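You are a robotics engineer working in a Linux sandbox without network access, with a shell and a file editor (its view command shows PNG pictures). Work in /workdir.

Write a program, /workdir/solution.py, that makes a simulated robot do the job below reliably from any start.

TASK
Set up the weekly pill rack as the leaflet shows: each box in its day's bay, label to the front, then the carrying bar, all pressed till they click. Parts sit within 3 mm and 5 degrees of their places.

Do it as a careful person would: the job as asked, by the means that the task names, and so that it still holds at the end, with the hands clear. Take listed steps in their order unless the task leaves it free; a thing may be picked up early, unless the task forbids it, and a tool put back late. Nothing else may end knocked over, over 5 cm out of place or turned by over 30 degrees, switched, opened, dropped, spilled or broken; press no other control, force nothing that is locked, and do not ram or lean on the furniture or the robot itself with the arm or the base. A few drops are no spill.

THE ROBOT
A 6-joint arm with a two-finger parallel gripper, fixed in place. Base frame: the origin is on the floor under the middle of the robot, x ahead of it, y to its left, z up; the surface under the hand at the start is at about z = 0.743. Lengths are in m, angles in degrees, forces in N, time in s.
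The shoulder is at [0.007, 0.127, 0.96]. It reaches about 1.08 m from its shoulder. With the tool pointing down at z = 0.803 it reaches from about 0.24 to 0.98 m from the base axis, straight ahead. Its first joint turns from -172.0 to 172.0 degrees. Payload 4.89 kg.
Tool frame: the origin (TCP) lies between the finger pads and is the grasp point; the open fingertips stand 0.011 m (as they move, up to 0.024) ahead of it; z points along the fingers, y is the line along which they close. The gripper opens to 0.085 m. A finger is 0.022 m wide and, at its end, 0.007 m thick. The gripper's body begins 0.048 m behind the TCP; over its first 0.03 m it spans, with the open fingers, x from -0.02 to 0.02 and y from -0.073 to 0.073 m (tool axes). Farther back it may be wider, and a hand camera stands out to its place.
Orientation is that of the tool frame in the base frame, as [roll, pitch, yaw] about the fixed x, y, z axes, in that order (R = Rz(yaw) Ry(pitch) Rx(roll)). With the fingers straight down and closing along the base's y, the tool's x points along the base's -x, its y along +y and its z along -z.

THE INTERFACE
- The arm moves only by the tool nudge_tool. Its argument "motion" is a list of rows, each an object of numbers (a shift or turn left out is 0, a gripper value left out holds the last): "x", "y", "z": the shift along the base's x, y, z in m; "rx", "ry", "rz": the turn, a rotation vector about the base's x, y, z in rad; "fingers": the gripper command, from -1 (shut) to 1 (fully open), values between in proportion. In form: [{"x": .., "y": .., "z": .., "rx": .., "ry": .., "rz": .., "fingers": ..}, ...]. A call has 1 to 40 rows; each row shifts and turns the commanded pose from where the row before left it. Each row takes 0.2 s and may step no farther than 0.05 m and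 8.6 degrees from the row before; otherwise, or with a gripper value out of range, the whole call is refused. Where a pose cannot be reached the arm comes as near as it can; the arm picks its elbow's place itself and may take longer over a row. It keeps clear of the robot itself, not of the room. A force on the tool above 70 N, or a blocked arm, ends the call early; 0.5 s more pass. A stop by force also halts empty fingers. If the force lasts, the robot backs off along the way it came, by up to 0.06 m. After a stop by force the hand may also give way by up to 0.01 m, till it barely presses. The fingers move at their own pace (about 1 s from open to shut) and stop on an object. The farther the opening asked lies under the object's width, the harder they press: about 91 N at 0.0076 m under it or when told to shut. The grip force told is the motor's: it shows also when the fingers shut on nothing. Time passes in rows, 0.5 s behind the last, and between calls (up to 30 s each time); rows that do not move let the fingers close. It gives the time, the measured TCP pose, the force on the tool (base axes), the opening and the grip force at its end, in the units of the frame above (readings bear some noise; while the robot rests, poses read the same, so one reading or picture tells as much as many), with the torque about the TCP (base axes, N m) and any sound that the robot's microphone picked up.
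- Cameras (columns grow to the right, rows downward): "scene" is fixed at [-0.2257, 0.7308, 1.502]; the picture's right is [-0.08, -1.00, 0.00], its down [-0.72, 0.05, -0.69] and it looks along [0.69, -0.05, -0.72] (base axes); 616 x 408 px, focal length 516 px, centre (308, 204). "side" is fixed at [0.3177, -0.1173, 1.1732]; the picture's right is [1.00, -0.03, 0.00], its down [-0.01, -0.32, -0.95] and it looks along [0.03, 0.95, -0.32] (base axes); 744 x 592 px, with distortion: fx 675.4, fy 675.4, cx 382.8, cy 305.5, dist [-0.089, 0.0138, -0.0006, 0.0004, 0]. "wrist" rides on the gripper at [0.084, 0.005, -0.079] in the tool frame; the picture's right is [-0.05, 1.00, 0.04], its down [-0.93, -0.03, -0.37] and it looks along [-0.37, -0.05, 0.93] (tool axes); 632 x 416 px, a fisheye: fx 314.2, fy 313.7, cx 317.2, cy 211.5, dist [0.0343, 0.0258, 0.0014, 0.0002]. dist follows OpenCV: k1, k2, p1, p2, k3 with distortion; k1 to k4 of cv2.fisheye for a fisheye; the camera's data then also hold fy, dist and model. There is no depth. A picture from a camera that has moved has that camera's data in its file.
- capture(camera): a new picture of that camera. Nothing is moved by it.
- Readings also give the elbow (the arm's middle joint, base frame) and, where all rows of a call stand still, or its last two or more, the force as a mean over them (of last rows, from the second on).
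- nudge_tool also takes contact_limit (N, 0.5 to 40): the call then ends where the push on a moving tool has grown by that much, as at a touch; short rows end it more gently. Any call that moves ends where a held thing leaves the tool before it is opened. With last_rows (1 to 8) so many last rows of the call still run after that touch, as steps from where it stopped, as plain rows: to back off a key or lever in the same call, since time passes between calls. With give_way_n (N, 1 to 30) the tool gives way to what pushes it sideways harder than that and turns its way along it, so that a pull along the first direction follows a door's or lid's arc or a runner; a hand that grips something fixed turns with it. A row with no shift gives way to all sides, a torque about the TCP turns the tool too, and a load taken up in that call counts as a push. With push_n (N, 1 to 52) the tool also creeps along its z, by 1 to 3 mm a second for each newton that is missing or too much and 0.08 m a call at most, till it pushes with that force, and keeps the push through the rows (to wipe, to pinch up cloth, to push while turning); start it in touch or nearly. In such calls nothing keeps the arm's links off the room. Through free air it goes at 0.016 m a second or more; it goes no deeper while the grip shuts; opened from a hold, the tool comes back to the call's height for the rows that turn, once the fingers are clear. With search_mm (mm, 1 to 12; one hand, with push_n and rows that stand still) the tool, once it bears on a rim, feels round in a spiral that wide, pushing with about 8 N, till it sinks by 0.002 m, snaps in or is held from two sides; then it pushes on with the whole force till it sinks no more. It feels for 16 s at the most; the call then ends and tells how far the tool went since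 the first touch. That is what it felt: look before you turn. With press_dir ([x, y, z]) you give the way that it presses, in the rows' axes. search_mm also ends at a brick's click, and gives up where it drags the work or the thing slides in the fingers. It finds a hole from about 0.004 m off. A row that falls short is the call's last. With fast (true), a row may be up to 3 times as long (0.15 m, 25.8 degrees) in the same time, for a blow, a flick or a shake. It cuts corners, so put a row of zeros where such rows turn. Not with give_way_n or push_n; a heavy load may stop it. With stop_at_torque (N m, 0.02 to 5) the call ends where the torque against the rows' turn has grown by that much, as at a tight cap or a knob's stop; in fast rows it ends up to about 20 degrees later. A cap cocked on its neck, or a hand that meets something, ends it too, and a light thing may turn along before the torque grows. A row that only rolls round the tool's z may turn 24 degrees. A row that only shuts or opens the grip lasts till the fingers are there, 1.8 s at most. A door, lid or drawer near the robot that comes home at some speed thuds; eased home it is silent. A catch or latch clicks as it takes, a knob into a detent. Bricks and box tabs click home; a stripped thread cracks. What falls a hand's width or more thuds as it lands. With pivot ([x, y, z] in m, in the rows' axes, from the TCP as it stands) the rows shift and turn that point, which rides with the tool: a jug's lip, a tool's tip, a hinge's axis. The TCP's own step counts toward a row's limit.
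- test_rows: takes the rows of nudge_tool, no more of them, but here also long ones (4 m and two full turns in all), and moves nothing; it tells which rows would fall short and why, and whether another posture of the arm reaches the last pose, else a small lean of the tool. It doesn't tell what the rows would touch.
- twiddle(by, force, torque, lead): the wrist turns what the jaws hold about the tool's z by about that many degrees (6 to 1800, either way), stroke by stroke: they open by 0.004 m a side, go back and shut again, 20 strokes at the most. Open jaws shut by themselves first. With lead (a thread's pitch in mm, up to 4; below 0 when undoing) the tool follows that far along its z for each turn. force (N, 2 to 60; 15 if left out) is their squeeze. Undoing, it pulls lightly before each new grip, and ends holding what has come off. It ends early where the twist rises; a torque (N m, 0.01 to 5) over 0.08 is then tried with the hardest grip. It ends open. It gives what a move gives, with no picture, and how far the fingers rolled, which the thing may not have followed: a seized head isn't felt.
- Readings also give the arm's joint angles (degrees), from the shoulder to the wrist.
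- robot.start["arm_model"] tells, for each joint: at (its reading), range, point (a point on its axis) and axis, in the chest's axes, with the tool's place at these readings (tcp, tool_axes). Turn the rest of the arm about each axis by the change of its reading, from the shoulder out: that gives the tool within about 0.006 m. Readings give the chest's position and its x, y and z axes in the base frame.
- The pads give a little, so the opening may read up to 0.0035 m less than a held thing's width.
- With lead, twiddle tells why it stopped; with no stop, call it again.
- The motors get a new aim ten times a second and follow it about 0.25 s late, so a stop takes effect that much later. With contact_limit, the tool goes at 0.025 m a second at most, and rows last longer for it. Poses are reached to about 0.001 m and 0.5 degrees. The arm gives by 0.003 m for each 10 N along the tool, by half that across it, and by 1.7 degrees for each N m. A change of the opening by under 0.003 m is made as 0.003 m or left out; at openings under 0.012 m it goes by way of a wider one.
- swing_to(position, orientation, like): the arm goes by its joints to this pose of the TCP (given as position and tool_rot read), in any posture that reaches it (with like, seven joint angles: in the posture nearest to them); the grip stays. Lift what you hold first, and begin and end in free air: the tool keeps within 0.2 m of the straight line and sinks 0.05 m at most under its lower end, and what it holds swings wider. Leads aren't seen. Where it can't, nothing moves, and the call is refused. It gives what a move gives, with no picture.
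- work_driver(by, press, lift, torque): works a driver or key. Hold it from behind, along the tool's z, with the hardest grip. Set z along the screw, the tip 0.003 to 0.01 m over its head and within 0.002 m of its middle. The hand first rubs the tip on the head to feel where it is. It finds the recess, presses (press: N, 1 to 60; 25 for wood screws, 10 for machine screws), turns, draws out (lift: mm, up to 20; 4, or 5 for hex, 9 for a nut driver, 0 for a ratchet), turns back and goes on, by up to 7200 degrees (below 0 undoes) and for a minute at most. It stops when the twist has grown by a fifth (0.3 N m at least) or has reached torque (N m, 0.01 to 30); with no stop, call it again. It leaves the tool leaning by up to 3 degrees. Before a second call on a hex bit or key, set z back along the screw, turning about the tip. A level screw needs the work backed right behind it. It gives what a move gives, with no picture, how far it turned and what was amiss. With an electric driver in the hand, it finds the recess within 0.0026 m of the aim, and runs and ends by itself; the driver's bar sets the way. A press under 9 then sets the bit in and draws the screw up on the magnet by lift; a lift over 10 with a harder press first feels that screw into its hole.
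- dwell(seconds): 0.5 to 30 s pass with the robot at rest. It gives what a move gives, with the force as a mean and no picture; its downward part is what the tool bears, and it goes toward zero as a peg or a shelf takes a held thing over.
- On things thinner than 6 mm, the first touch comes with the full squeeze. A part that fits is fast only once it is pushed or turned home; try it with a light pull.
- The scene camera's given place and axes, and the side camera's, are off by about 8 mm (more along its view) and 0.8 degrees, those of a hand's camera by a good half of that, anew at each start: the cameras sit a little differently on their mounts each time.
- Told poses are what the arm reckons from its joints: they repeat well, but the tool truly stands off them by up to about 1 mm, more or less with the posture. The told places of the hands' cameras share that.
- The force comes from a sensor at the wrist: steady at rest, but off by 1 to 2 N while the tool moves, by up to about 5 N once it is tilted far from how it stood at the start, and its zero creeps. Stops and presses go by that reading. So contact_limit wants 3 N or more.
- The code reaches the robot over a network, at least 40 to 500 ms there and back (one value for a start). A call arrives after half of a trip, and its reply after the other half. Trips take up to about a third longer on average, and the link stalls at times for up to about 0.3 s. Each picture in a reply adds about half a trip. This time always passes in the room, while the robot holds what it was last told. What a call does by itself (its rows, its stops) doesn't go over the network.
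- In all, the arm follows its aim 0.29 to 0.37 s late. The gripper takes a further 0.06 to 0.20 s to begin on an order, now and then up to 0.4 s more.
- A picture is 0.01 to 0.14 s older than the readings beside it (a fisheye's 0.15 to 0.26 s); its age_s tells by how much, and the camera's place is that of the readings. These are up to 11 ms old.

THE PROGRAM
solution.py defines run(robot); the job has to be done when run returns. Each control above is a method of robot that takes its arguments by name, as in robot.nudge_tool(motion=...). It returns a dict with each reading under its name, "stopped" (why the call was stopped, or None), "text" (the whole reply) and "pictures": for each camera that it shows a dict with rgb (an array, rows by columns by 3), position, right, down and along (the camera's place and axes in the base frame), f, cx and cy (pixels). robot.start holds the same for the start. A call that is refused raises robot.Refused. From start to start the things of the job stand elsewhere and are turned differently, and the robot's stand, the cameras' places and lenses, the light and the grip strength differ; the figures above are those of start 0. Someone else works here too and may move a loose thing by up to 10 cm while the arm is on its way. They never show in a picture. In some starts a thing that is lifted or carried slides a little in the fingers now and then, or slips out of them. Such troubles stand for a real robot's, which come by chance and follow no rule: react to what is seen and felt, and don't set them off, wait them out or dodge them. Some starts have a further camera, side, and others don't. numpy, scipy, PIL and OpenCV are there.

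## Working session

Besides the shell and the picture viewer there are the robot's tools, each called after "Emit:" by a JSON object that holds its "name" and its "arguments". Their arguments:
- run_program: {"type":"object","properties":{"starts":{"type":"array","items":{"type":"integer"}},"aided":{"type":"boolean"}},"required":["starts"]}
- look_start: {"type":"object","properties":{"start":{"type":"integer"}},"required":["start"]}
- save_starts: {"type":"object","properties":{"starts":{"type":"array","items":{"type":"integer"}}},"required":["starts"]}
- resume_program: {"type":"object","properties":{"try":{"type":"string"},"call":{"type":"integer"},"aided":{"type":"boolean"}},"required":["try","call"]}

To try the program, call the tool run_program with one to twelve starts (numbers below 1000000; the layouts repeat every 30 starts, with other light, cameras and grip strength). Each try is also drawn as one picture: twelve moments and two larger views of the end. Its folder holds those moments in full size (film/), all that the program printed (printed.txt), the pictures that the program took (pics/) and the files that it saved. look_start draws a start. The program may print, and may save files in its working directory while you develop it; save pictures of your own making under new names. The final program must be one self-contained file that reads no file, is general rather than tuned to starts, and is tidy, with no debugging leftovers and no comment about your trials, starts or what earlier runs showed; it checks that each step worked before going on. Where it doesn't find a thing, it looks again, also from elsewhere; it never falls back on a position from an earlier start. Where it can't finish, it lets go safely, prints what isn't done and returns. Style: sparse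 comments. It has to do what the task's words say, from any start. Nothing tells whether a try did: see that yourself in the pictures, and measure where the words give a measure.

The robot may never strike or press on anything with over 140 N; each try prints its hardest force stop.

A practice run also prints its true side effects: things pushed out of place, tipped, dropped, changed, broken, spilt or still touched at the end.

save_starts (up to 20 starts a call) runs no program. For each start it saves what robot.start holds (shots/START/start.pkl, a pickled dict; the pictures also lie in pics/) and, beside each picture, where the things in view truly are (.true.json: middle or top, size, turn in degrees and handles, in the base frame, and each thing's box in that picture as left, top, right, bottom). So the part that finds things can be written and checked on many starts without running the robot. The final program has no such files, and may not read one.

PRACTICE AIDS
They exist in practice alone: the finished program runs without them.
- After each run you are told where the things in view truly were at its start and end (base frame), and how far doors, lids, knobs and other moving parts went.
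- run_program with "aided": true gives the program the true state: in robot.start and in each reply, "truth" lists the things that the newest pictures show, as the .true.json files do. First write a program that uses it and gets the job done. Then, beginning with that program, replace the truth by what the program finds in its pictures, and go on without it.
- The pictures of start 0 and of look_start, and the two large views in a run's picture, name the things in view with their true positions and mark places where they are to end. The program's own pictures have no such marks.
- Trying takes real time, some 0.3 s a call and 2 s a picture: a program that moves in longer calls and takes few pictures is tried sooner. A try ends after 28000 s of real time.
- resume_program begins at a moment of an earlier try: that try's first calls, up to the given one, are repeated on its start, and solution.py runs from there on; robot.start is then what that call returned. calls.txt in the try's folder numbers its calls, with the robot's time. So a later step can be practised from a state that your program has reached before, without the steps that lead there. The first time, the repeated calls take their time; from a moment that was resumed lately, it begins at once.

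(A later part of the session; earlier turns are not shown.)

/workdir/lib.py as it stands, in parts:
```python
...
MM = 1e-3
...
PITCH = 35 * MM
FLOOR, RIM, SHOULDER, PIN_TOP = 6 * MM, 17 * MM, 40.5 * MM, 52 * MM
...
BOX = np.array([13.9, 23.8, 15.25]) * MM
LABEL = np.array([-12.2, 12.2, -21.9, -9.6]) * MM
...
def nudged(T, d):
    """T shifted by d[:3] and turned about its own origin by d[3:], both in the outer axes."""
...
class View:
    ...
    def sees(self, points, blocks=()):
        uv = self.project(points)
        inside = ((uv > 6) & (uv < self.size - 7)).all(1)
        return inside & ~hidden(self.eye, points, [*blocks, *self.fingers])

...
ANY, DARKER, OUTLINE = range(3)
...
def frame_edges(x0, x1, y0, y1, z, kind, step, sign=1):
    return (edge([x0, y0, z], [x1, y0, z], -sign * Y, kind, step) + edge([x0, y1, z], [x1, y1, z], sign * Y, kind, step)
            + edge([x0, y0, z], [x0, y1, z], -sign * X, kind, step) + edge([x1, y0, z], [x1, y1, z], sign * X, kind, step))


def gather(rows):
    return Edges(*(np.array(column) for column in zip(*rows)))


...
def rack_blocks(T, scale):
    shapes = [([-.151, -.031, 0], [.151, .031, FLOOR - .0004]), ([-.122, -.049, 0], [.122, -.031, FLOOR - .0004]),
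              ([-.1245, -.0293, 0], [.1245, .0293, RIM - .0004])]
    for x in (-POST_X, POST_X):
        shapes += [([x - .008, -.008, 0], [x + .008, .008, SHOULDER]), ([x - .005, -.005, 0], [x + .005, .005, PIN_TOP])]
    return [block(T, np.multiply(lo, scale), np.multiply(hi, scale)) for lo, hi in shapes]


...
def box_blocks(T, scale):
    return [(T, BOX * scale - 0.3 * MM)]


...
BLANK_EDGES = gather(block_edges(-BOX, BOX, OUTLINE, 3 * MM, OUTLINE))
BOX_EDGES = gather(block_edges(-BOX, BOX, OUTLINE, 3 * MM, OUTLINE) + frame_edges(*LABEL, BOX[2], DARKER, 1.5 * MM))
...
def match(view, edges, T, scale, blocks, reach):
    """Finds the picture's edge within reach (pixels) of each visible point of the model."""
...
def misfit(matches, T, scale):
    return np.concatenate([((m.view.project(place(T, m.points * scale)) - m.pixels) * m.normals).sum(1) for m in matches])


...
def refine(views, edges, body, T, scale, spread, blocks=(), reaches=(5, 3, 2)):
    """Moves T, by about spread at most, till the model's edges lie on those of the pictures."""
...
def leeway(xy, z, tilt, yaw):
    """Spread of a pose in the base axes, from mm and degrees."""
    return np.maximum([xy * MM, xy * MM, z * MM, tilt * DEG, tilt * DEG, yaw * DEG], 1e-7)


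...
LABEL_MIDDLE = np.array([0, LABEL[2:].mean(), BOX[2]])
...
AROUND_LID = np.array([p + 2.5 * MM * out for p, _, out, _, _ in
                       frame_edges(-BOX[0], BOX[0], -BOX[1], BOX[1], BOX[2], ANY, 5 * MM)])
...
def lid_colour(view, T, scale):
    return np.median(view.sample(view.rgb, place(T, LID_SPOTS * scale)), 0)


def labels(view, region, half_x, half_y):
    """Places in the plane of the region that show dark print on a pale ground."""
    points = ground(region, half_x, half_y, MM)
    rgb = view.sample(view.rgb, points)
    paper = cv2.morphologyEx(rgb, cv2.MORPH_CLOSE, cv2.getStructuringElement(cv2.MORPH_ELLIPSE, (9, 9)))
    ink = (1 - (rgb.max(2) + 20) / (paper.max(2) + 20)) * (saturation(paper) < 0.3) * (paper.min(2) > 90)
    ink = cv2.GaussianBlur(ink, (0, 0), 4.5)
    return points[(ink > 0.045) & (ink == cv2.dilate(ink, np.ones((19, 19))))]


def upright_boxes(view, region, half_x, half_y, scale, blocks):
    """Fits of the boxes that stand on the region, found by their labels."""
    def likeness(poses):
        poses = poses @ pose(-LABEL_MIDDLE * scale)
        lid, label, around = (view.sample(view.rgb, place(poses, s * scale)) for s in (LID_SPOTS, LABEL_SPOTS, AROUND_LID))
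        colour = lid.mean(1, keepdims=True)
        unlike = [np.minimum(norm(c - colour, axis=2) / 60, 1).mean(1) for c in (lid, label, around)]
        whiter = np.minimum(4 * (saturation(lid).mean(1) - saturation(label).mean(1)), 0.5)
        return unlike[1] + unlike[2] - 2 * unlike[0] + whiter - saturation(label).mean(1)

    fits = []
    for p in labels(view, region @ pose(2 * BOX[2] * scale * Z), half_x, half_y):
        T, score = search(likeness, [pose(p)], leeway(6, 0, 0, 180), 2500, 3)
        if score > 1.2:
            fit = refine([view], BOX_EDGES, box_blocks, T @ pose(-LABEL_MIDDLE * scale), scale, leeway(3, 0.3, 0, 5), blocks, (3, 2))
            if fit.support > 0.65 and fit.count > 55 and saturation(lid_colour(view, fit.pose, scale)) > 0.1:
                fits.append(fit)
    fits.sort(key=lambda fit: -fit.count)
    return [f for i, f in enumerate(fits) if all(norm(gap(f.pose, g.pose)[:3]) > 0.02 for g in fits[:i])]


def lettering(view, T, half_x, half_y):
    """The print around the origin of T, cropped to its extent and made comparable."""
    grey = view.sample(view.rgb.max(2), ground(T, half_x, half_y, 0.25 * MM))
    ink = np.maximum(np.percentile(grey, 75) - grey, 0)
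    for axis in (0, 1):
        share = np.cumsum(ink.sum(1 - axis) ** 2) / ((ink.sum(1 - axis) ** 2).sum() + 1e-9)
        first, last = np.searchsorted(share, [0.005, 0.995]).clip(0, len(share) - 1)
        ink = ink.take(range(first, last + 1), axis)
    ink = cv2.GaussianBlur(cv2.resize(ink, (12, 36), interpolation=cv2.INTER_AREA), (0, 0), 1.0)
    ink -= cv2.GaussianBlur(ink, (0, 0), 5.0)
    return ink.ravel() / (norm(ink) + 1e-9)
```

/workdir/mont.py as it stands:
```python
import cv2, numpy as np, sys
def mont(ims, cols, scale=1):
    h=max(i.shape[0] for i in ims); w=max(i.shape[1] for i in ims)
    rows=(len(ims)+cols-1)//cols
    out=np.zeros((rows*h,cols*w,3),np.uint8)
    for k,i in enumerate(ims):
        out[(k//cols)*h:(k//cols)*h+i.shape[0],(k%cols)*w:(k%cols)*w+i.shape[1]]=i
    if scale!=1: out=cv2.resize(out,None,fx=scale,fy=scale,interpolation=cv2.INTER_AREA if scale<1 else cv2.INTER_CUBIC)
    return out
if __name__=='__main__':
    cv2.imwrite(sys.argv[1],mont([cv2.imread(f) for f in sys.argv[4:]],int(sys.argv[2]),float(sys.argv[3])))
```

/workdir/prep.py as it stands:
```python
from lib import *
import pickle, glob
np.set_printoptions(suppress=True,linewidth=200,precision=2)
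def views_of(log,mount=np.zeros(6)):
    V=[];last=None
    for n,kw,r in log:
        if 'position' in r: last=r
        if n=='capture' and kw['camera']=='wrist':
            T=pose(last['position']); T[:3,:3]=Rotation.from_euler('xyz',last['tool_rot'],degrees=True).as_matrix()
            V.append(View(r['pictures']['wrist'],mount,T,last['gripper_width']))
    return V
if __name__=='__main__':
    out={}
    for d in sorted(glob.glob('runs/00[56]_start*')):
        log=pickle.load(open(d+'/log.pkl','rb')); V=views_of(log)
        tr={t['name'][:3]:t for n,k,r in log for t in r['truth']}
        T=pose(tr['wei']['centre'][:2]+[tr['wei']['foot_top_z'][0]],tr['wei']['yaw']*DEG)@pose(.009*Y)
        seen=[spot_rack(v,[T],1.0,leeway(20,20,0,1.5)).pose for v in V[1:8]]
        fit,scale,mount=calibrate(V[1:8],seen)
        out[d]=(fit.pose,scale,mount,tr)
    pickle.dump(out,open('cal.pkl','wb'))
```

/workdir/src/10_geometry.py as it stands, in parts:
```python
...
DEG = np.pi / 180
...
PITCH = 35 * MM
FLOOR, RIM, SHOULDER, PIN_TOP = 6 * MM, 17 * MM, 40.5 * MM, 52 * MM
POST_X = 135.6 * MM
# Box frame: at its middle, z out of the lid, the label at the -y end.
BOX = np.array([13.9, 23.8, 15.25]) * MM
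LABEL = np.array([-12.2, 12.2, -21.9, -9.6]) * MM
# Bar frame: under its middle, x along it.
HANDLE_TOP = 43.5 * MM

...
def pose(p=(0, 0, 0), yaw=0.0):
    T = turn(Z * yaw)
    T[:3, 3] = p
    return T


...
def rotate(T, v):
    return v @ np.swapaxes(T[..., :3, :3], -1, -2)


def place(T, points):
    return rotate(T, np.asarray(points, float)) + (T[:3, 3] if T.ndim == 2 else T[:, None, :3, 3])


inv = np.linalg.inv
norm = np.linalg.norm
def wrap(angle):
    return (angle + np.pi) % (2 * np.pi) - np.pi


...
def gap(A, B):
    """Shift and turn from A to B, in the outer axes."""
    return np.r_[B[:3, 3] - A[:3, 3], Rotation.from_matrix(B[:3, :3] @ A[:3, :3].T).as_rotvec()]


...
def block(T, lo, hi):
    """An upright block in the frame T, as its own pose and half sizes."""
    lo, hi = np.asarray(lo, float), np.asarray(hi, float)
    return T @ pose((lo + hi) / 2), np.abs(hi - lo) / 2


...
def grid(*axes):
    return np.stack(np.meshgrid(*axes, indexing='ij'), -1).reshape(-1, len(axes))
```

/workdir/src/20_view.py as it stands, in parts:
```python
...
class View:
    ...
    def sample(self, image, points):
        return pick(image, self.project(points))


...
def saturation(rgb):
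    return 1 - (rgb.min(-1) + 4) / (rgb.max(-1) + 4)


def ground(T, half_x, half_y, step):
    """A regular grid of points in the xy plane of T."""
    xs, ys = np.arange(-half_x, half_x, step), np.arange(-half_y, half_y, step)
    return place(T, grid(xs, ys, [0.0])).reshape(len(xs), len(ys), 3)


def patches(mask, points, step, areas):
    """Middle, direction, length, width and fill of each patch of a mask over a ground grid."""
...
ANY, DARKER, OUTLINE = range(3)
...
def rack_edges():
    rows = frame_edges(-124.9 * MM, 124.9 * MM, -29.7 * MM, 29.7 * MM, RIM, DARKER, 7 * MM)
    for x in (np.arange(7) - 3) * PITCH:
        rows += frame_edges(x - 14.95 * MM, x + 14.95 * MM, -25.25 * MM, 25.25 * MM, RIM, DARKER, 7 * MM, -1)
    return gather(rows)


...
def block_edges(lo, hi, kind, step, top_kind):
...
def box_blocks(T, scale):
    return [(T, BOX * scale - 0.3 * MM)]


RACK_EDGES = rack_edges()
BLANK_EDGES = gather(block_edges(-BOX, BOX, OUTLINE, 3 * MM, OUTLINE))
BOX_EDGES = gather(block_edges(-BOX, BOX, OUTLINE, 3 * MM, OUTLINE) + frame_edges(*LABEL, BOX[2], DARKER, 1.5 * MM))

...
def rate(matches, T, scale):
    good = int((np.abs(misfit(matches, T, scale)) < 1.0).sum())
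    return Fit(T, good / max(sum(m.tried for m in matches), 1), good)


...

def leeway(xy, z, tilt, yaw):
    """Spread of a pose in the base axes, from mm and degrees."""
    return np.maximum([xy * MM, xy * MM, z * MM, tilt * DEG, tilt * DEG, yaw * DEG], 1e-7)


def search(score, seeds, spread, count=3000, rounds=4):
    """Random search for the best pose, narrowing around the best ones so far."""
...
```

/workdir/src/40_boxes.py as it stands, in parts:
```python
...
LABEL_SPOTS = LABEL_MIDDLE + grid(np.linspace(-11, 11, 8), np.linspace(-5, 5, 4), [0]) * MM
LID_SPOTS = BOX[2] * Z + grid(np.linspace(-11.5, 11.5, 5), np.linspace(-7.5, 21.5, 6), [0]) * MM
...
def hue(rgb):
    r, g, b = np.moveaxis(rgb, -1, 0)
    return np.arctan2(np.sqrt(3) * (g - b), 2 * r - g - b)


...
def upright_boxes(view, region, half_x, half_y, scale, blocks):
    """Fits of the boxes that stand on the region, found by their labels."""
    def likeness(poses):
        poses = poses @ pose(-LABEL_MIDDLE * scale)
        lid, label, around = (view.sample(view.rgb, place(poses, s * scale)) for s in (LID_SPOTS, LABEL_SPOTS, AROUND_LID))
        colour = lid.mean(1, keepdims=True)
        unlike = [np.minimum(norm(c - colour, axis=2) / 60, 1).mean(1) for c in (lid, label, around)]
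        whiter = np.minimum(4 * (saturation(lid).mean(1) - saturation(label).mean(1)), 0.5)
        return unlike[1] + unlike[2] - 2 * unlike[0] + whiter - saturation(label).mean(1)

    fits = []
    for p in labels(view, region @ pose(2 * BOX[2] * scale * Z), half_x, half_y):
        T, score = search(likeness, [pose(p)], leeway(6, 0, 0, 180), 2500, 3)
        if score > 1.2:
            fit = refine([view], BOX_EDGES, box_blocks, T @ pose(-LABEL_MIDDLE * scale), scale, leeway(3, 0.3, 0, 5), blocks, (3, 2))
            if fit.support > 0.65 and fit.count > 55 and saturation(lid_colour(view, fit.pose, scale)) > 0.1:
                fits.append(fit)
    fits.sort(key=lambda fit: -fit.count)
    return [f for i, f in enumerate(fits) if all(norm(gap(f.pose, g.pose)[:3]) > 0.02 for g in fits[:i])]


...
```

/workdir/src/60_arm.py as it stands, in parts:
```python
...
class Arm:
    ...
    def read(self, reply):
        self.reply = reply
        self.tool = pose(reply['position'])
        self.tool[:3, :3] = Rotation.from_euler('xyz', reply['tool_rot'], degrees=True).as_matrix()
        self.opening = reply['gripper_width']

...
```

```bash
cd /workdir; cat > t_dims.py <<'E'
from prep import *
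import lib
C=pickle.load(open('cal.pkl','rb')); DB=pickle.load(open('boxes.pkl','rb'))
LE=gather(frame_edges(*LABEL, BOX[2], DARKER, 1.5 * MM))
for gam in (1,2.0):
  A=[]
  for d,(T,s,m,tr) in C.items():
    V=views_of(pickle.load(open(d+'/log.pkl','rb')),m)
    for v in V: v.rgb=255*(v.rgb/255)**gam
    obs=[];P0=[]
    poses={j:DB[(d,j)][0][1] for j in range(7) if (d,j) in DB}
    for j,B in poses.items():
        for i in range(1,13):
            bl=rack_blocks(T,s)+[b for k,Q in poses.items() if k!=j for b in box_blocks(Q,s)]
            if not V[i].sees(B[None,:3,3]).all(): continue
            f=refine([V[i]],BOX_EDGES,box_blocks,B,s,leeway(2,0,0,2),bl,(3,2))
            if f.count<50: continue
            bl+=box_blocks(f.pose,s)
            obs.append((len(P0),match(V[i],LE,f.pose,s,bl,2),match(V[i],BLANK_EDGES,f.pose,s,bl,2.5)))
        P0.append(B)
    def F(x):
        r=[]
        for k,a,b in obs:
            B=nudged(P0[k],[*x[9+3*k:11+3*k],0,0,0,x[11+3*k]*10])
            P=a.points.copy()
            for ax,val,dx in ((0,LABEL[0],-x[0]),(0,LABEL[1],x[0]),(1,LABEL[2],x[1]),(1,LABEL[3],x[2])): P[np.isclose(a.points[:,ax],val),ax]+=dx
            P[:,2]+=x[3]; r.append(misfit([a._replace(points=P)],B,s))
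            P=b.points.copy(); top=np.isclose(P[:,2],BOX[2]); bot=np.isclose(P[:,2],-BOX[2])
            P[:,:2]*=1+np.where(top[:,None],x[4:6],x[4:6]+x[8])/BOX[:2]; P[top,2]+=x[6]; P[bot,2]+=x[7]
            r.append(misfit([b._replace(points=P)],B,s))
        return np.concatenate(r)
    r=least_squares(F,np.zeros(9+3*len(P0)),loss='cauchy',f_scale=.5,x_scale=1e-3)
    A.append(r.x[:9]*1000)
  print(gam,'lx ly0 ly1 lz hx hy top bot body',np.mean(A,0),np.std(A,0))
E
python3 t_dims.py
```

```text
1 lx ly0 ly1 lz hx hy top bot body [ 0.67 -0.86 -0.12 -1.01 -0.02  0.35 -1.62 -1.03 -0.35] [0.23 0.24 0.16 0.59 0.14 0.17 0.61 0.69 0.15]
2.0 lx ly0 ly1 lz hx hy top bot body [ 0.5  -0.72 -0.25 -0.98 -0.21  0.21 -1.57 -1.   -0.15] [0.18 0.2  0.13 0.57 0.14 0.19 0.61 0.65 0.14]
```

```bash
cd /workdir; python3 - <<'E'
s=open('src/10_geometry.py').read()
s=s.replace("6 * MM, 17 * MM, 40.5 * MM, 52 * MM","7.5 * MM, 18.5 * MM, 41.8 * MM, 52.5 * MM")
s=s.replace("[13.9, 23.8, 15.25]","[13.8, 24.1, 15.5]").replace("[-12.2, 12.2, -21.9, -9.6]","[-12.75, 12.75, -22.65, -9.8]")
open('src/10_geometry.py','w').write(s)
s=open('src/20_view.py').read()
s=s.replace('''BLANK_EDGES = gather(block_edges(-BOX, BOX, OUTLINE, 3 * MM, OUTLINE))
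BOX_EDGES = gather(block_edges(-BOX, BOX, OUTLINE, 3 * MM, OUTLINE) + frame''','''BOX_OUTLINE = block_edges(0.5 * MM * Z - BOX, BOX - 0.5 * MM * Z, OUTLINE, 3 * MM, OUTLINE)
BLANK_EDGES = gather(BOX_OUTLINE)
BOX_EDGES = gather(BOX_OUTLINE + frame''')
s=s.replace("return [(T, BOX * scale - 0.3 * MM)]","return [(T, (BOX - np.array([0.2, 0.2, 0.7]) * MM) * scale)]")
open('src/20_view.py','w').write(s)
E
cat src/[1234]*.py > lib.py; python3 prep.py; cat > t_miss.py <<'E'
from prep import *
from mont import mont
C=pickle.load(open('cal.pkl','rb')); ims=[];S=[]
K=('mon','tue','wed','thu','fri','sat','sun')
for d,(T,s,m,tr) in C.items():
    V=views_of(pickle.load(open(d+'/log.pkl','rb')),m)
    v=V[7]; g=np.median(v.sample(v.rgb,place(T,s*grid(np.linspace(-.1,.1,30),[.05,.06],[0]))),0)
    for v in V: v.rgb*=g.mean()/g
    for i in (8,9,10,11):
        v=V[i]
        F=upright_boxes(v,T@pose(.04*Y),.42,.25,s,rack_blocks(T,s))
        L=labels(v,T@pose(.04*Y+2*BOX[2]*s*Z),.42,.25); used=set()
        for k in K:
            B=pose(tr[k]['centre'],tr[k]['yaw']*DEG)
            hit=[j for j,f in enumerate(F) if norm(gap(B,f.pose)[:3])<.005 and abs(gap(B,f.pose)[5])<.08]; used|=set(hit)
            if ((inv(T)@B)[0,3]<0)!=(i<10) or not v.sees(place(B,AROUND_LID)).all(): continue
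            if hit: S.append(F[hit[0]].support); continue
            c=place(B,LABEL_MIDDLE*s); print(d[14:],i,k,len(L),(norm(L-c,axis=1).min()*1000).round(1))
            ims.append(v.sample(v.rgb,ground(B@pose(BOX[2]*Z),.04,.04,.0005)).clip(0,255).astype(np.uint8)[...,::-1])
        for j,f in enumerate(F):
            if j not in used: print('FALSE',d[14:],i,f.support,f.count,(inv(T)@f.pose)[:2,3])
print(np.percentile(S,[0,2,10,50]),len(S))
if ims: cv2.imwrite('tmp/a.png',mont(ims,8))
E
python3 t_miss.py
```

```text
15 8 mon 41 13.9
8 8 mon 37 1.5
8 8 thu 37 1.8
[0.7  0.71 0.78 0.88] 164
```

View /workdir/tmp/a.png

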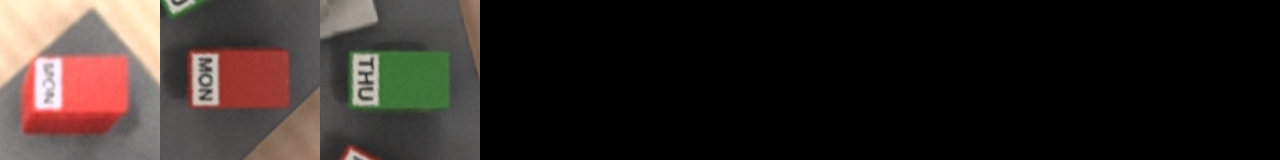

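```bash
cd /workdir; python3 - <<'E'
s=open('src/20_view.py').read()
s=s.replace('''def leeway(''','''def support(views, edges, T, scale, blocks):
    return rate([match(v, edges, T, scale, blocks, 2) for v in views], T, scale)


def leeway(''')
s=s.replace("BOX_EDGES = gather(BOX_OUTLINE + frame_edges(*LABEL, BOX[2], DARKER, 1.5 * MM))","LABEL_EDGES = gather(LABEL_OUTLINE)\nBOX_EDGES = gather(BOX_OUTLINE + LABEL_OUTLINE)")
s=s.replace("BLANK_EDGES = g","LABEL_OUTLINE = frame_edges(*LABEL, BOX[2], DARKER, 1.5 * MM)\nBLANK_EDGES = g")
open('src/20_view.py','w').write(s)
s=open('src/40_boxes.py').read()
s=s.replace("(ink > 0.045) & (ink == cv2.dilate(ink, np.ones((19, 19))))","(ink > 0.025) & (ink == cv2.dilate(ink, np.ones((11, 11))))").replace("paper.min(2) > 90","paper.min(2) > 70")
s=s.replace("np.minimum(norm(c - colour, axis=2) / 60, 1)","np.minimum(4 * norm(c - colour, axis=2) / (norm(colour, axis=2) + 20), 1)")
s=s.replace("""        if score > 1.2:
            fit = refine([view], BOX_EDGES, box_blocks, T @ pose(-LABEL_MIDDLE * scale), scale, leeway(3, 0.3, 0, 5), blocks, (3, 2))
            if fit.support > 0.65 and fit.count > 55 and saturation(lid_colour(view, fit.pose, scale)) > 0.1:
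""","""        T = T @ pose(-LABEL_MIDDLE * scale)
        if score > 1.1 and saturation(lid_colour(view, T, scale)) > 0.1:
            fit = refine([view], BOX_EDGES, box_blocks, T, scale, leeway(3, 0.3, 0, 5), blocks, (3, 2, 2))
            label = support([view], LABEL_EDGES, fit.pose, scale, blocks)
            if fit.support > 0.6 and fit.count > 55 and label.support > 0.65 and label.count > 18:
""")
a=s.index("def lettering")
s=s[:a]+'''def lettering(view, T, scale, half_x, half_y):
    """The print around the origin of T, at two pixels to the nominal millimetre."""
    spots = grid(np.arange(-half_x, half_x, 0.5), np.arange(-half_y, half_y, 0.5), [0]) * MM * scale
    grey = view.sample(view.rgb.max(2), place(T, spots)).reshape(int(4 * half_x), -1)
    return cv2.GaussianBlur(grey, (0, 0), 1.0) - cv2.GaussianBlur(grey, (0, 0), 5.0)


'''
open('src/40_boxes.py','w').write(s)
E
cat src/[1234]*.py > lib.py; python3 t_miss.py; cat > t_txt.py <<'E'
from prep import *
C=pickle.load(open('cal.pkl','rb')); DB=pickle.load(open('boxes.pkl','rb')); M=[];ims=[]
for d,(T,s,m,tr) in C.items():
    V=views_of(pickle.load(open(d+'/log.pkl','rb')),m)
    strip=[lettering(V[7],T@pose(s*np.array([(i-3)*PITCH,-.0408,FLOOR])),s,17,8) for i in range(7)]
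    ims.append(np.hstack([x.T[::-1] for x in strip])); row=[]
    for j in range(7):
        for n,(i,B) in enumerate(DB.get((d,j),[])):
            B=refine([V[i]],BOX_EDGES,box_blocks,nudged(B,-.0012*Z),s,leeway(3,.3,0,5)).pose
            c=np.array([[cv2.matchTemplate(x,lettering(V[i],B@pose(LABEL_MIDDLE*s),s*k,14,6),cv2.TM_CCOEFF_NORMED).max() for x in strip] for k in (.72,.75,.78,.81,.84,.87)])
            k=c[:,j].argmax(); c=c.max(0)
            M.append((j,k,c[j],c[j]-np.delete(c,j).max()))
        row.append(np.pad(lettering(V[i],B@pose(LABEL_MIDDLE*s),s*.8,14,6).T[::-1],((4,4),(6,6))))
    ims.append(np.hstack(row))
M=np.array(M)
for j in range(7): x=M[M[:,0]==j]; print(j,np.bincount(x[:,1].astype(int),minlength=6),np.percentile(x[:,2],[0,10,50]),np.percentile(x[:,3],[0,10,50]))
cv2.imwrite('tmp/a.png',np.clip(128+3*np.hstack([np.vstack(ims[:14]),np.vstack(ims[14:])]),0,255).astype(np.uint8))
E
python3 t_txt.py
```

```text
4 8 sun 80 3.7
11 8 wed 79 1.8
15 8 mon 91 13.9
FALSE 15 8 0.6274509803921569 64 [-0.27  0.11]
15 10 wed 92 1.0
15 10 sun 92 3.1
15 11 wed 75 1.3
23 8 tue 90 3.0
23 8 sun 90 2.7
23 10 wed 101 4.3
7 8 wed 78 2.4
[0.63 0.7  0.79 0.89] 157
0 [ 0  1 23  0  0  0] [0.77 0.82 0.84] [0.28 0.31 0.36]
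1 [ 0  1 10 14  0  0] [0.77 0.78 0.88] [0.25 0.27 0.34]
2 [ 2  4 23  0  0  0] [0.33 0.68 0.82] [-0.17  0.1   0.31]
3 [ 0  2 22  0  0  0] [0.59 0.74 0.79] [0.13 0.21 0.24]
4 [ 1  2 25  0  0  0] [0.34 0.84 0.89] [-0.01  0.41  0.45]
5 [ 0  0 25  1  0  0] [0.77 0.8  0.88] [0.29 0.37 0.47]
6 [ 0  1 23  0  0  0] [0.71 0.74 0.81] [0.11 0.13 0.22]
```

View /workdir/tmp/a.png

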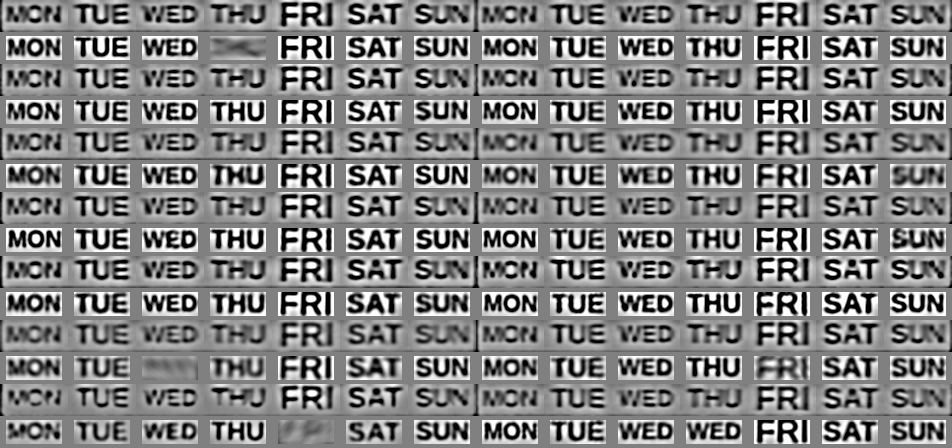

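```bash
cd /workdir; python3 - <<'E'
s=open('src/40_boxes.py').read()
s=s.replace("np.minimum(4 * norm(c - colour, axis=2) / (norm(colour, axis=2) + 20), 1)","np.minimum(norm(c - colour, axis=2) / (20 + 0.1 * norm(colour, axis=2)), 1)")
s=s.replace("ink = (1 - (rgb.max(2) + 20) / (paper.max(2) + 20)) * (saturation(paper) < 0.3) * (paper.min(2) > 70)","ink = (1 - (rgb.mean(2) + 20) / (paper.mean(2) + 20)) * (np.ptp(rgb, axis=2) < 0.3 * paper.min(2)) * (paper.min(2) > 70)")
open('src/40_boxes.py','w').write(s)
E
cat src/[1234]*.py > lib.py; sed -i 's/^        if score > 1.1 and/        DBG.append([p, score, T])\n&/; s/^            if fit.support > 0.6 and/            DBG[-1] += [fit.support, fit.count, label.support, label.count]\n&/; 2i DBG = []' lib.py; sed -i 's/^        F=upright/        DBG.clear(); F=upright/; s/.min()\*1000).round(1))/.min()*1000).round(1),[(round(x[1],2),np.array(x[3:]),gap(B,x[2])*1000) for x in DBG if norm(x[0]-c)<.008])/' t_miss.py; time python3 t_miss.py
```

```text
4 8 sun 80 3.7 [(np.float32(2.3), array([ 0.71, 60.  ,  0.37, 14.  ]), array([ 1.67,  0.32,  0.47, -0.  ,  0.  ,  7.83]))]
11 8 wed 71 1.8 [(np.float32(2.33), array([ 0.75, 76.  ,  0.5 , 19.  ]), array([ 1.59,  0.25,  0.23, -0.  , -0.  ,  6.86]))]
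15 10 wed 84 1.0 [(np.float32(2.24), array([ 0.8 , 82.  ,  0.53, 20.  ]), array([ -0.6 ,  -1.86,  -0.52,   0.  ,   0.  , -24.56]))]
15 10 sun 84 3.1 [(np.float32(2.28), array([ 0.81, 83.  ,  0.5 , 19.  ]), array([-0.04, -1.02, -0.52, -0.  , -0.  , -7.77]))]
15 11 wed 76 1.3 [(np.float32(2.11), array([ 0.86, 88.  ,  0.63, 24.  ]), array([-0.58, -1.26, -0.52, -0.  ,  0.  ,  3.65]))]
23 8 tue 82 3.0 [(np.float32(2.26), array([ 0.75, 63.  ,  0.63, 24.  ]), array([ 0.51,  0.96,  0.32,  0.  ,  0.  , -1.82]))]
23 8 sun 82 2.7 [(np.float32(2.28), array([ 0.72, 73.  ,  0.5 , 19.  ]), array([ -1.27,   1.08,   0.32,   0.  ,   0.  , -21.21]))]
23 9 mon 32 2.7 [(np.float32(1.48), array([ 0.12, 12.  ,  0.21,  8.  ]), array([ -34.98,    0.54,    0.32,    0.  ,    0.  , 1782.19]))]
23 10 wed 93 4.3 [(np.float32(2.13), array([ 0.84, 86.  ,  0.58, 22.  ]), array([ 0.82,  1.37,  0.32,  0.  ,  0.  , 13.88]))]
7 8 wed 75 2.4 [(np.float32(2.29), array([ 0.85, 87.  ,  0.61, 23.  ]), array([-0.32, -0.61, -0.07,  0.  , -0.  , -1.68]))]
[0.63 0.7  0.79 0.89] 157
real	3m23.351s
user	3m34.490s
sys	0m0.468s
```

```bash
cd /workdir; python3 - <<'E'
s=open('src/40_boxes.py').read()
s=s.replace("    return points[(ink > 0.025) & (ink == cv2.dilate(ink, np.ones((11, 11))))]","""    coloured = cv2.dilate(cv2.erode(saturation(cv2.blur(rgb, (3, 3))), np.ones((11, 11))), np.ones((37, 37))) > 0.1
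    return points[coloured & (ink > 0.025) & (ink == cv2.dilate(ink, np.ones((11, 11))))]""")
s=s.replace("label.support > 0.65 and label.count > 18","label.count > 11").replace("score > 1.1","score > 1.3")
open('src/40_boxes.py','w').write(s)
E
cat > mk_dbg.sh <<'E'
cat src/[1234]*.py > lib.py; sed -i 's/^        if score > 1.. and/        DBG.append([p, score, T])\n&/; s/^            if fit.support > 0.6 and/            DBG[-1] += [fit.support, fit.count, label.support, label.count]\n&/; 2i DBG = []' lib.py
E
sh mk_dbg.sh;  time python3 t_miss.py
```

```text
23 9 mon 23 2.7 [(np.float32(1.48), array([ 0.12, 12.  ,  0.21,  8.  ]), array([ -34.98,    0.54,    0.32,    0.  ,    0.  , 1782.19]))]
[0.63 0.7  0.78 0.88] 166
real	2m22.379s
user	2m33.615s
sys	0m0.508s
```

View /workdir/tmp/a.png

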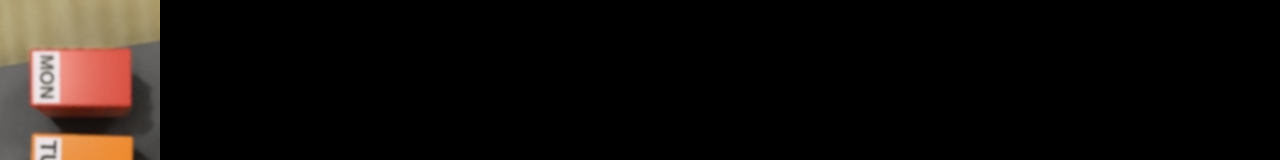

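```bash
cd /workdir; python3 - <<'E'
s=open('src/40_boxes.py').read()
a=s.index("    def likeness"); b=s.index("    fits = []")
s=s[:a]+'''    angle, sat = hue(view.rgb), saturation(view.rgb)
    tint = np.minimum(sat / 0.1, 2)
    looks = np.dstack([tint * np.cos(angle), tint * np.sin(angle), 1.2 * sat, 0.7 * np.log(view.rgb.max(2) + 10)]).astype(np.float32)

    def likeness(poses):
        poses = poses @ pose(-LABEL_MIDDLE * scale)
        lid, label, around = (view.sample(looks, place(poses, s * scale)) for s in (LID_SPOTS, LABEL_SPOTS, AROUND_LID))
        unlike = [np.minimum(norm(c - lid.mean(1, keepdims=True), axis=2), 1).mean(1) for c in (lid, label, around)]
        return unlike[1] + unlike[2] - 2 * unlike[0] + np.minimum(2 * lid[..., 2].mean(1), 0.5) - label[..., 2].mean(1)

'''+s[b:]
open('src/40_boxes.py','w').write(s)
s=open('src/20_view.py').read()
s=s.replace('''RACK_EDGES = rack_edges()
''','''def bar_edges():
    rows = block_edges(*BEAM, OUTLINE, 4 * MM, ANY) + block_edges(*HANDLE, OUTLINE, 3 * MM, OUTLINE)
    for x, a in product((-POST_X, POST_X), np.arange(16) * np.pi / 8):
        radial = np.array([np.cos(a), np.sin(a), 0])
        rows.append((np.array([x, 0, BEAM[1, 2]]) + 4.7 * MM * radial, np.cross(Z, radial), -radial, np.zeros(3), DARKER))
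    return gather(rows)


def bar_blocks(T, scale):
    shapes = (BEAM, HANDLE, UPRIGHT, UPRIGHT - (UPRIGHT[:, 0].sum(), 0, 0))
    return [block(T, (lo + 0.2 * MM) * scale, (hi - 0.2 * MM) * scale) for lo, hi in shapes]


RACK_EDGES = rack_edges()
BAR_EDGES = bar_edges()
''')
open('src/20_view.py','w').write(s)
s=open('src/10_geometry.py').read()
s=s.replace("HANDLE_TOP = 43.5 * MM","""BEAM = np.array([[-147.3, -8.6, 0], [147.3, 8.6, 10]]) * MM
HANDLE = np.array([[-40.5, -6.2, 33.5], [40.5, 6.2, 43.3]]) * MM
UPRIGHT = np.array([[32.5, -6, 10], [40.5, 6, 34]]) * MM""")
open('src/10_geometry.py','w').write(s)
E
cat > src/45_loose.py <<'E'
# ---------------------------------------------------------------- finding things by their colour

def colour_mask(view, angle, width, least):
    """How far each pixel has that hue, with at least that saturation."""
    rgb = cv2.GaussianBlur(view.rgb, (0, 0), 0.8)
    near = np.clip(2.5 - 2 * np.abs(wrap(hue(rgb) - angle)) / width, 0, 1)
    return (near * np.clip(4 * saturation(rgb) / least - 3.5, 0, 1) * (rgb.max(2) > 18)).astype(np.float32)


def outline_score(views, masks, edges, scale):
    """A score of poses: the model should fill its mask and no more."""
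    masks = [cv2.GaussianBlur(m, (0, 0), 1.5) for m in masks]
    points, out, beyond = (a[edges.kind != DARKER][::3] for a in (edges.points, edges.out, edges.beyond))
    inner, outer = (points * scale + s * 1.5 * MM * (out + beyond) for s in (-1, 1))

    def score(poses):
        total = 0
        for view, mask in zip(views, masks):
            spots = place(poses, inner)
            sight = view.eye - spots
            outline = (sight * rotate(poses, out)).sum(2) * (sight * rotate(poses, beyond)).sum(2) < 0
            contrast = view.sample(mask, spots) - view.sample(mask, place(poses, outer))
            total = total + (contrast * outline).sum(1) / (outline.sum(1) + 1e-9)
        return total / len(views)
    return score


def spot_bar(views, angle, board, scale, blocks):
    """Fit of the bar, standing or lying on or near the board, or None."""
    masks = [colour_mask(v, angle, 22 * DEG, 0.16) for v in views]
    points = ground(board @ pose(BEAM[1, 2] * Z), 0.5, 0.35, 2 * MM)
    score = outline_score(views, masks, BAR_EDGES, scale)
    seeds = [pose(p - BEAM[1, 2] * Z, yaw) for v, m in zip(views, masks)
             for p, yaw, length, width, _ in patches(v.sample(m, points) > 0.5, points, 2 * MM, (0.003, 0.02))
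             if length > 0.2 and width < 0.13]
    if not seeds:
        return None
    T, merit = search(score, seeds, leeway(25, 0, 0, 6), 4000)
    fit = refine(views, BAR_EDGES, bar_blocks, T, scale, leeway(3, 0.7, 0.1, 1), blocks)
    return fit, merit


E
sh mk_dbg.sh; (python3 t_miss.py &) ; cat > t_bar.py <<'E'
from prep import *
C=pickle.load(open('cal.pkl','rb')); A=[]
for d,(T,s,m,tr) in C.items():
    V=views_of(pickle.load(open(d+'/log.pkl','rb')),m)
    v=V[7]; g=np.median(v.sample(v.rgb,place(T,s*grid(np.linspace(-.1,.1,30),[.05,.06],[0]))),0)
    for v in V: v.rgb*=g.mean()/g
    f,merit=spot_bar([V[12]],210*DEG,T,s,rack_blocks(T,s))
    B=pose(tr['car']['centre'][:2]+[tr['car']['foot_top_z'][0]],tr['car']['yaw']*DEG); e=gap(B,f.pose)
    H=[hue(lid_colour(V[8] if (inv(T)@pose(tr[k]['centre']))[0,3]<0 else V[10],pose(tr[k]['centre'],tr[k]['yaw']*DEG),s))/DEG for k in ('mon','tue','wed','thu','fri','sat','sun')]
    print(d[14:],round(merit,2),round(f.support,2),f.count,e[:3]*1000,round(wrap(2*e[5])/2/DEG,1),np.round(H).astype(int))
    M=[match(v,BAR_EDGES,f.pose,s,rack_blocks(T,s)+bar_blocks(f.pose,s),3) for v in V[1:]]
    def F(x):
        r=[]
        for a in M:
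            P=a.points.copy(); h=P[:,2]>.02; hole=(abs(P[:,1])<.005)&(abs(abs(P[:,0])-POST_X)<.005); b=~h&~hole
            P[b,:2]*=1+x[6:8]/BEAM[1,:2]; P[h,:2]*=1+x[8:10]/HANDLE[1,:2]; P[hole,0]+=np.sign(P[hole,0])*x[10]
            for k,z in enumerate((0,BEAM[1,2],HANDLE[0,2],HANDLE[1,2])): P[np.isclose(a.points[:,2],z),2]+=x[11+k]
            r.append(misfit([a._replace(points=P)],nudged(f.pose,[x[0],x[1],T[2,3]-f.pose[2,3],0,0,x[5]]),s))
        return np.concatenate(r)
    A.append(least_squares(F,np.zeros(15),loss='cauchy',f_scale=.5,x_scale=1e-3).x[6:]*1000)
print('bx by hx hy hole z0 z1 z2 z3',np.mean(A,0),np.std(A,0))
E
python3 t_bar.py; sleep 100
```

```text
3 0.65 0.86 258 [-0.78 -0.04 -0.06] 0.2 [  -3   22   46  109 -147  -87  -24]
4 0.58 0.9 267 [0.29 0.39 0.6 ] 0.0 [  12   39   64  121 -138  -74  -21]
0 0.62 0.93 277 [-0.4  -0.04  0.42] 0.3 [  -5   19   44  107 -150  -88  -24]
1 0.65 0.87 260 [ 2.06 -1.29  0.52] 0.5 [  16   37   59  126 -136  -76   -8]
11 0.65 0.89 267 [ 0.5  -0.29  0.99] 0.0 [  11   33   57  120 -138  -76   -9]
12 0.62 0.88 264 [ 0.04 -0.28  0.1 ] -0.3 [   3   26   49  116 -142  -83  -18]
15 0.61 0.87 261 [-0.55 -0.05  0.64] 0.4 [   2   37   57  112 -145  -82  -42]
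19 0.65 0.88 264 [-0.26  1.21  0.7 ] -0.3 [  -9   19   46  107 -149  -90  -33]
2 0.61 0.88 264 [0.16 0.72 0.48] 0.1 [  12   31   54  120 -138  -77   -9]
23 0.62 0.81 241 [0.22 1.27 0.65] 0.4 [   5   31   53  115 -142  -81  -20]
24 0.63 0.9 270 [-0.42  0.46  1.15] -0.1 [   5   27   50  117 -141  -79  -14]
26 0.64 0.91 274 [-0.57 -0.62  0.89] 0.2 [   5   33   51  115 -140  -81  -16]
7 0.65 0.95 286 [-0.7   0.8   0.17] 0.2 [   2   26   50  113 -144  -83  -19]
8 0.63 0.83 249 [ 0.21 -0.13  0.89] -0.0 [   3   27   49  115 -143  -81  -15]
bx by hx hy hole z0 z1 z2 z3 [-0.11 -0.14  1.22 -0.33  0.41 -0.    0.68 -0.65 -0.94] [0.5  0.05 0.21 0.15 0.46 0.53 0.5  0.39 0.47]
4 9 tue 31 3.2 [(np.float32(1.31), array([ 0.22, 22.  ,  0.13,  5.  ]), array([  -25.72,    28.88,     0.47,     0.  ,    -0.  , -3078.94]))]
[0.63 0.7  0.78 0.88] 166
```

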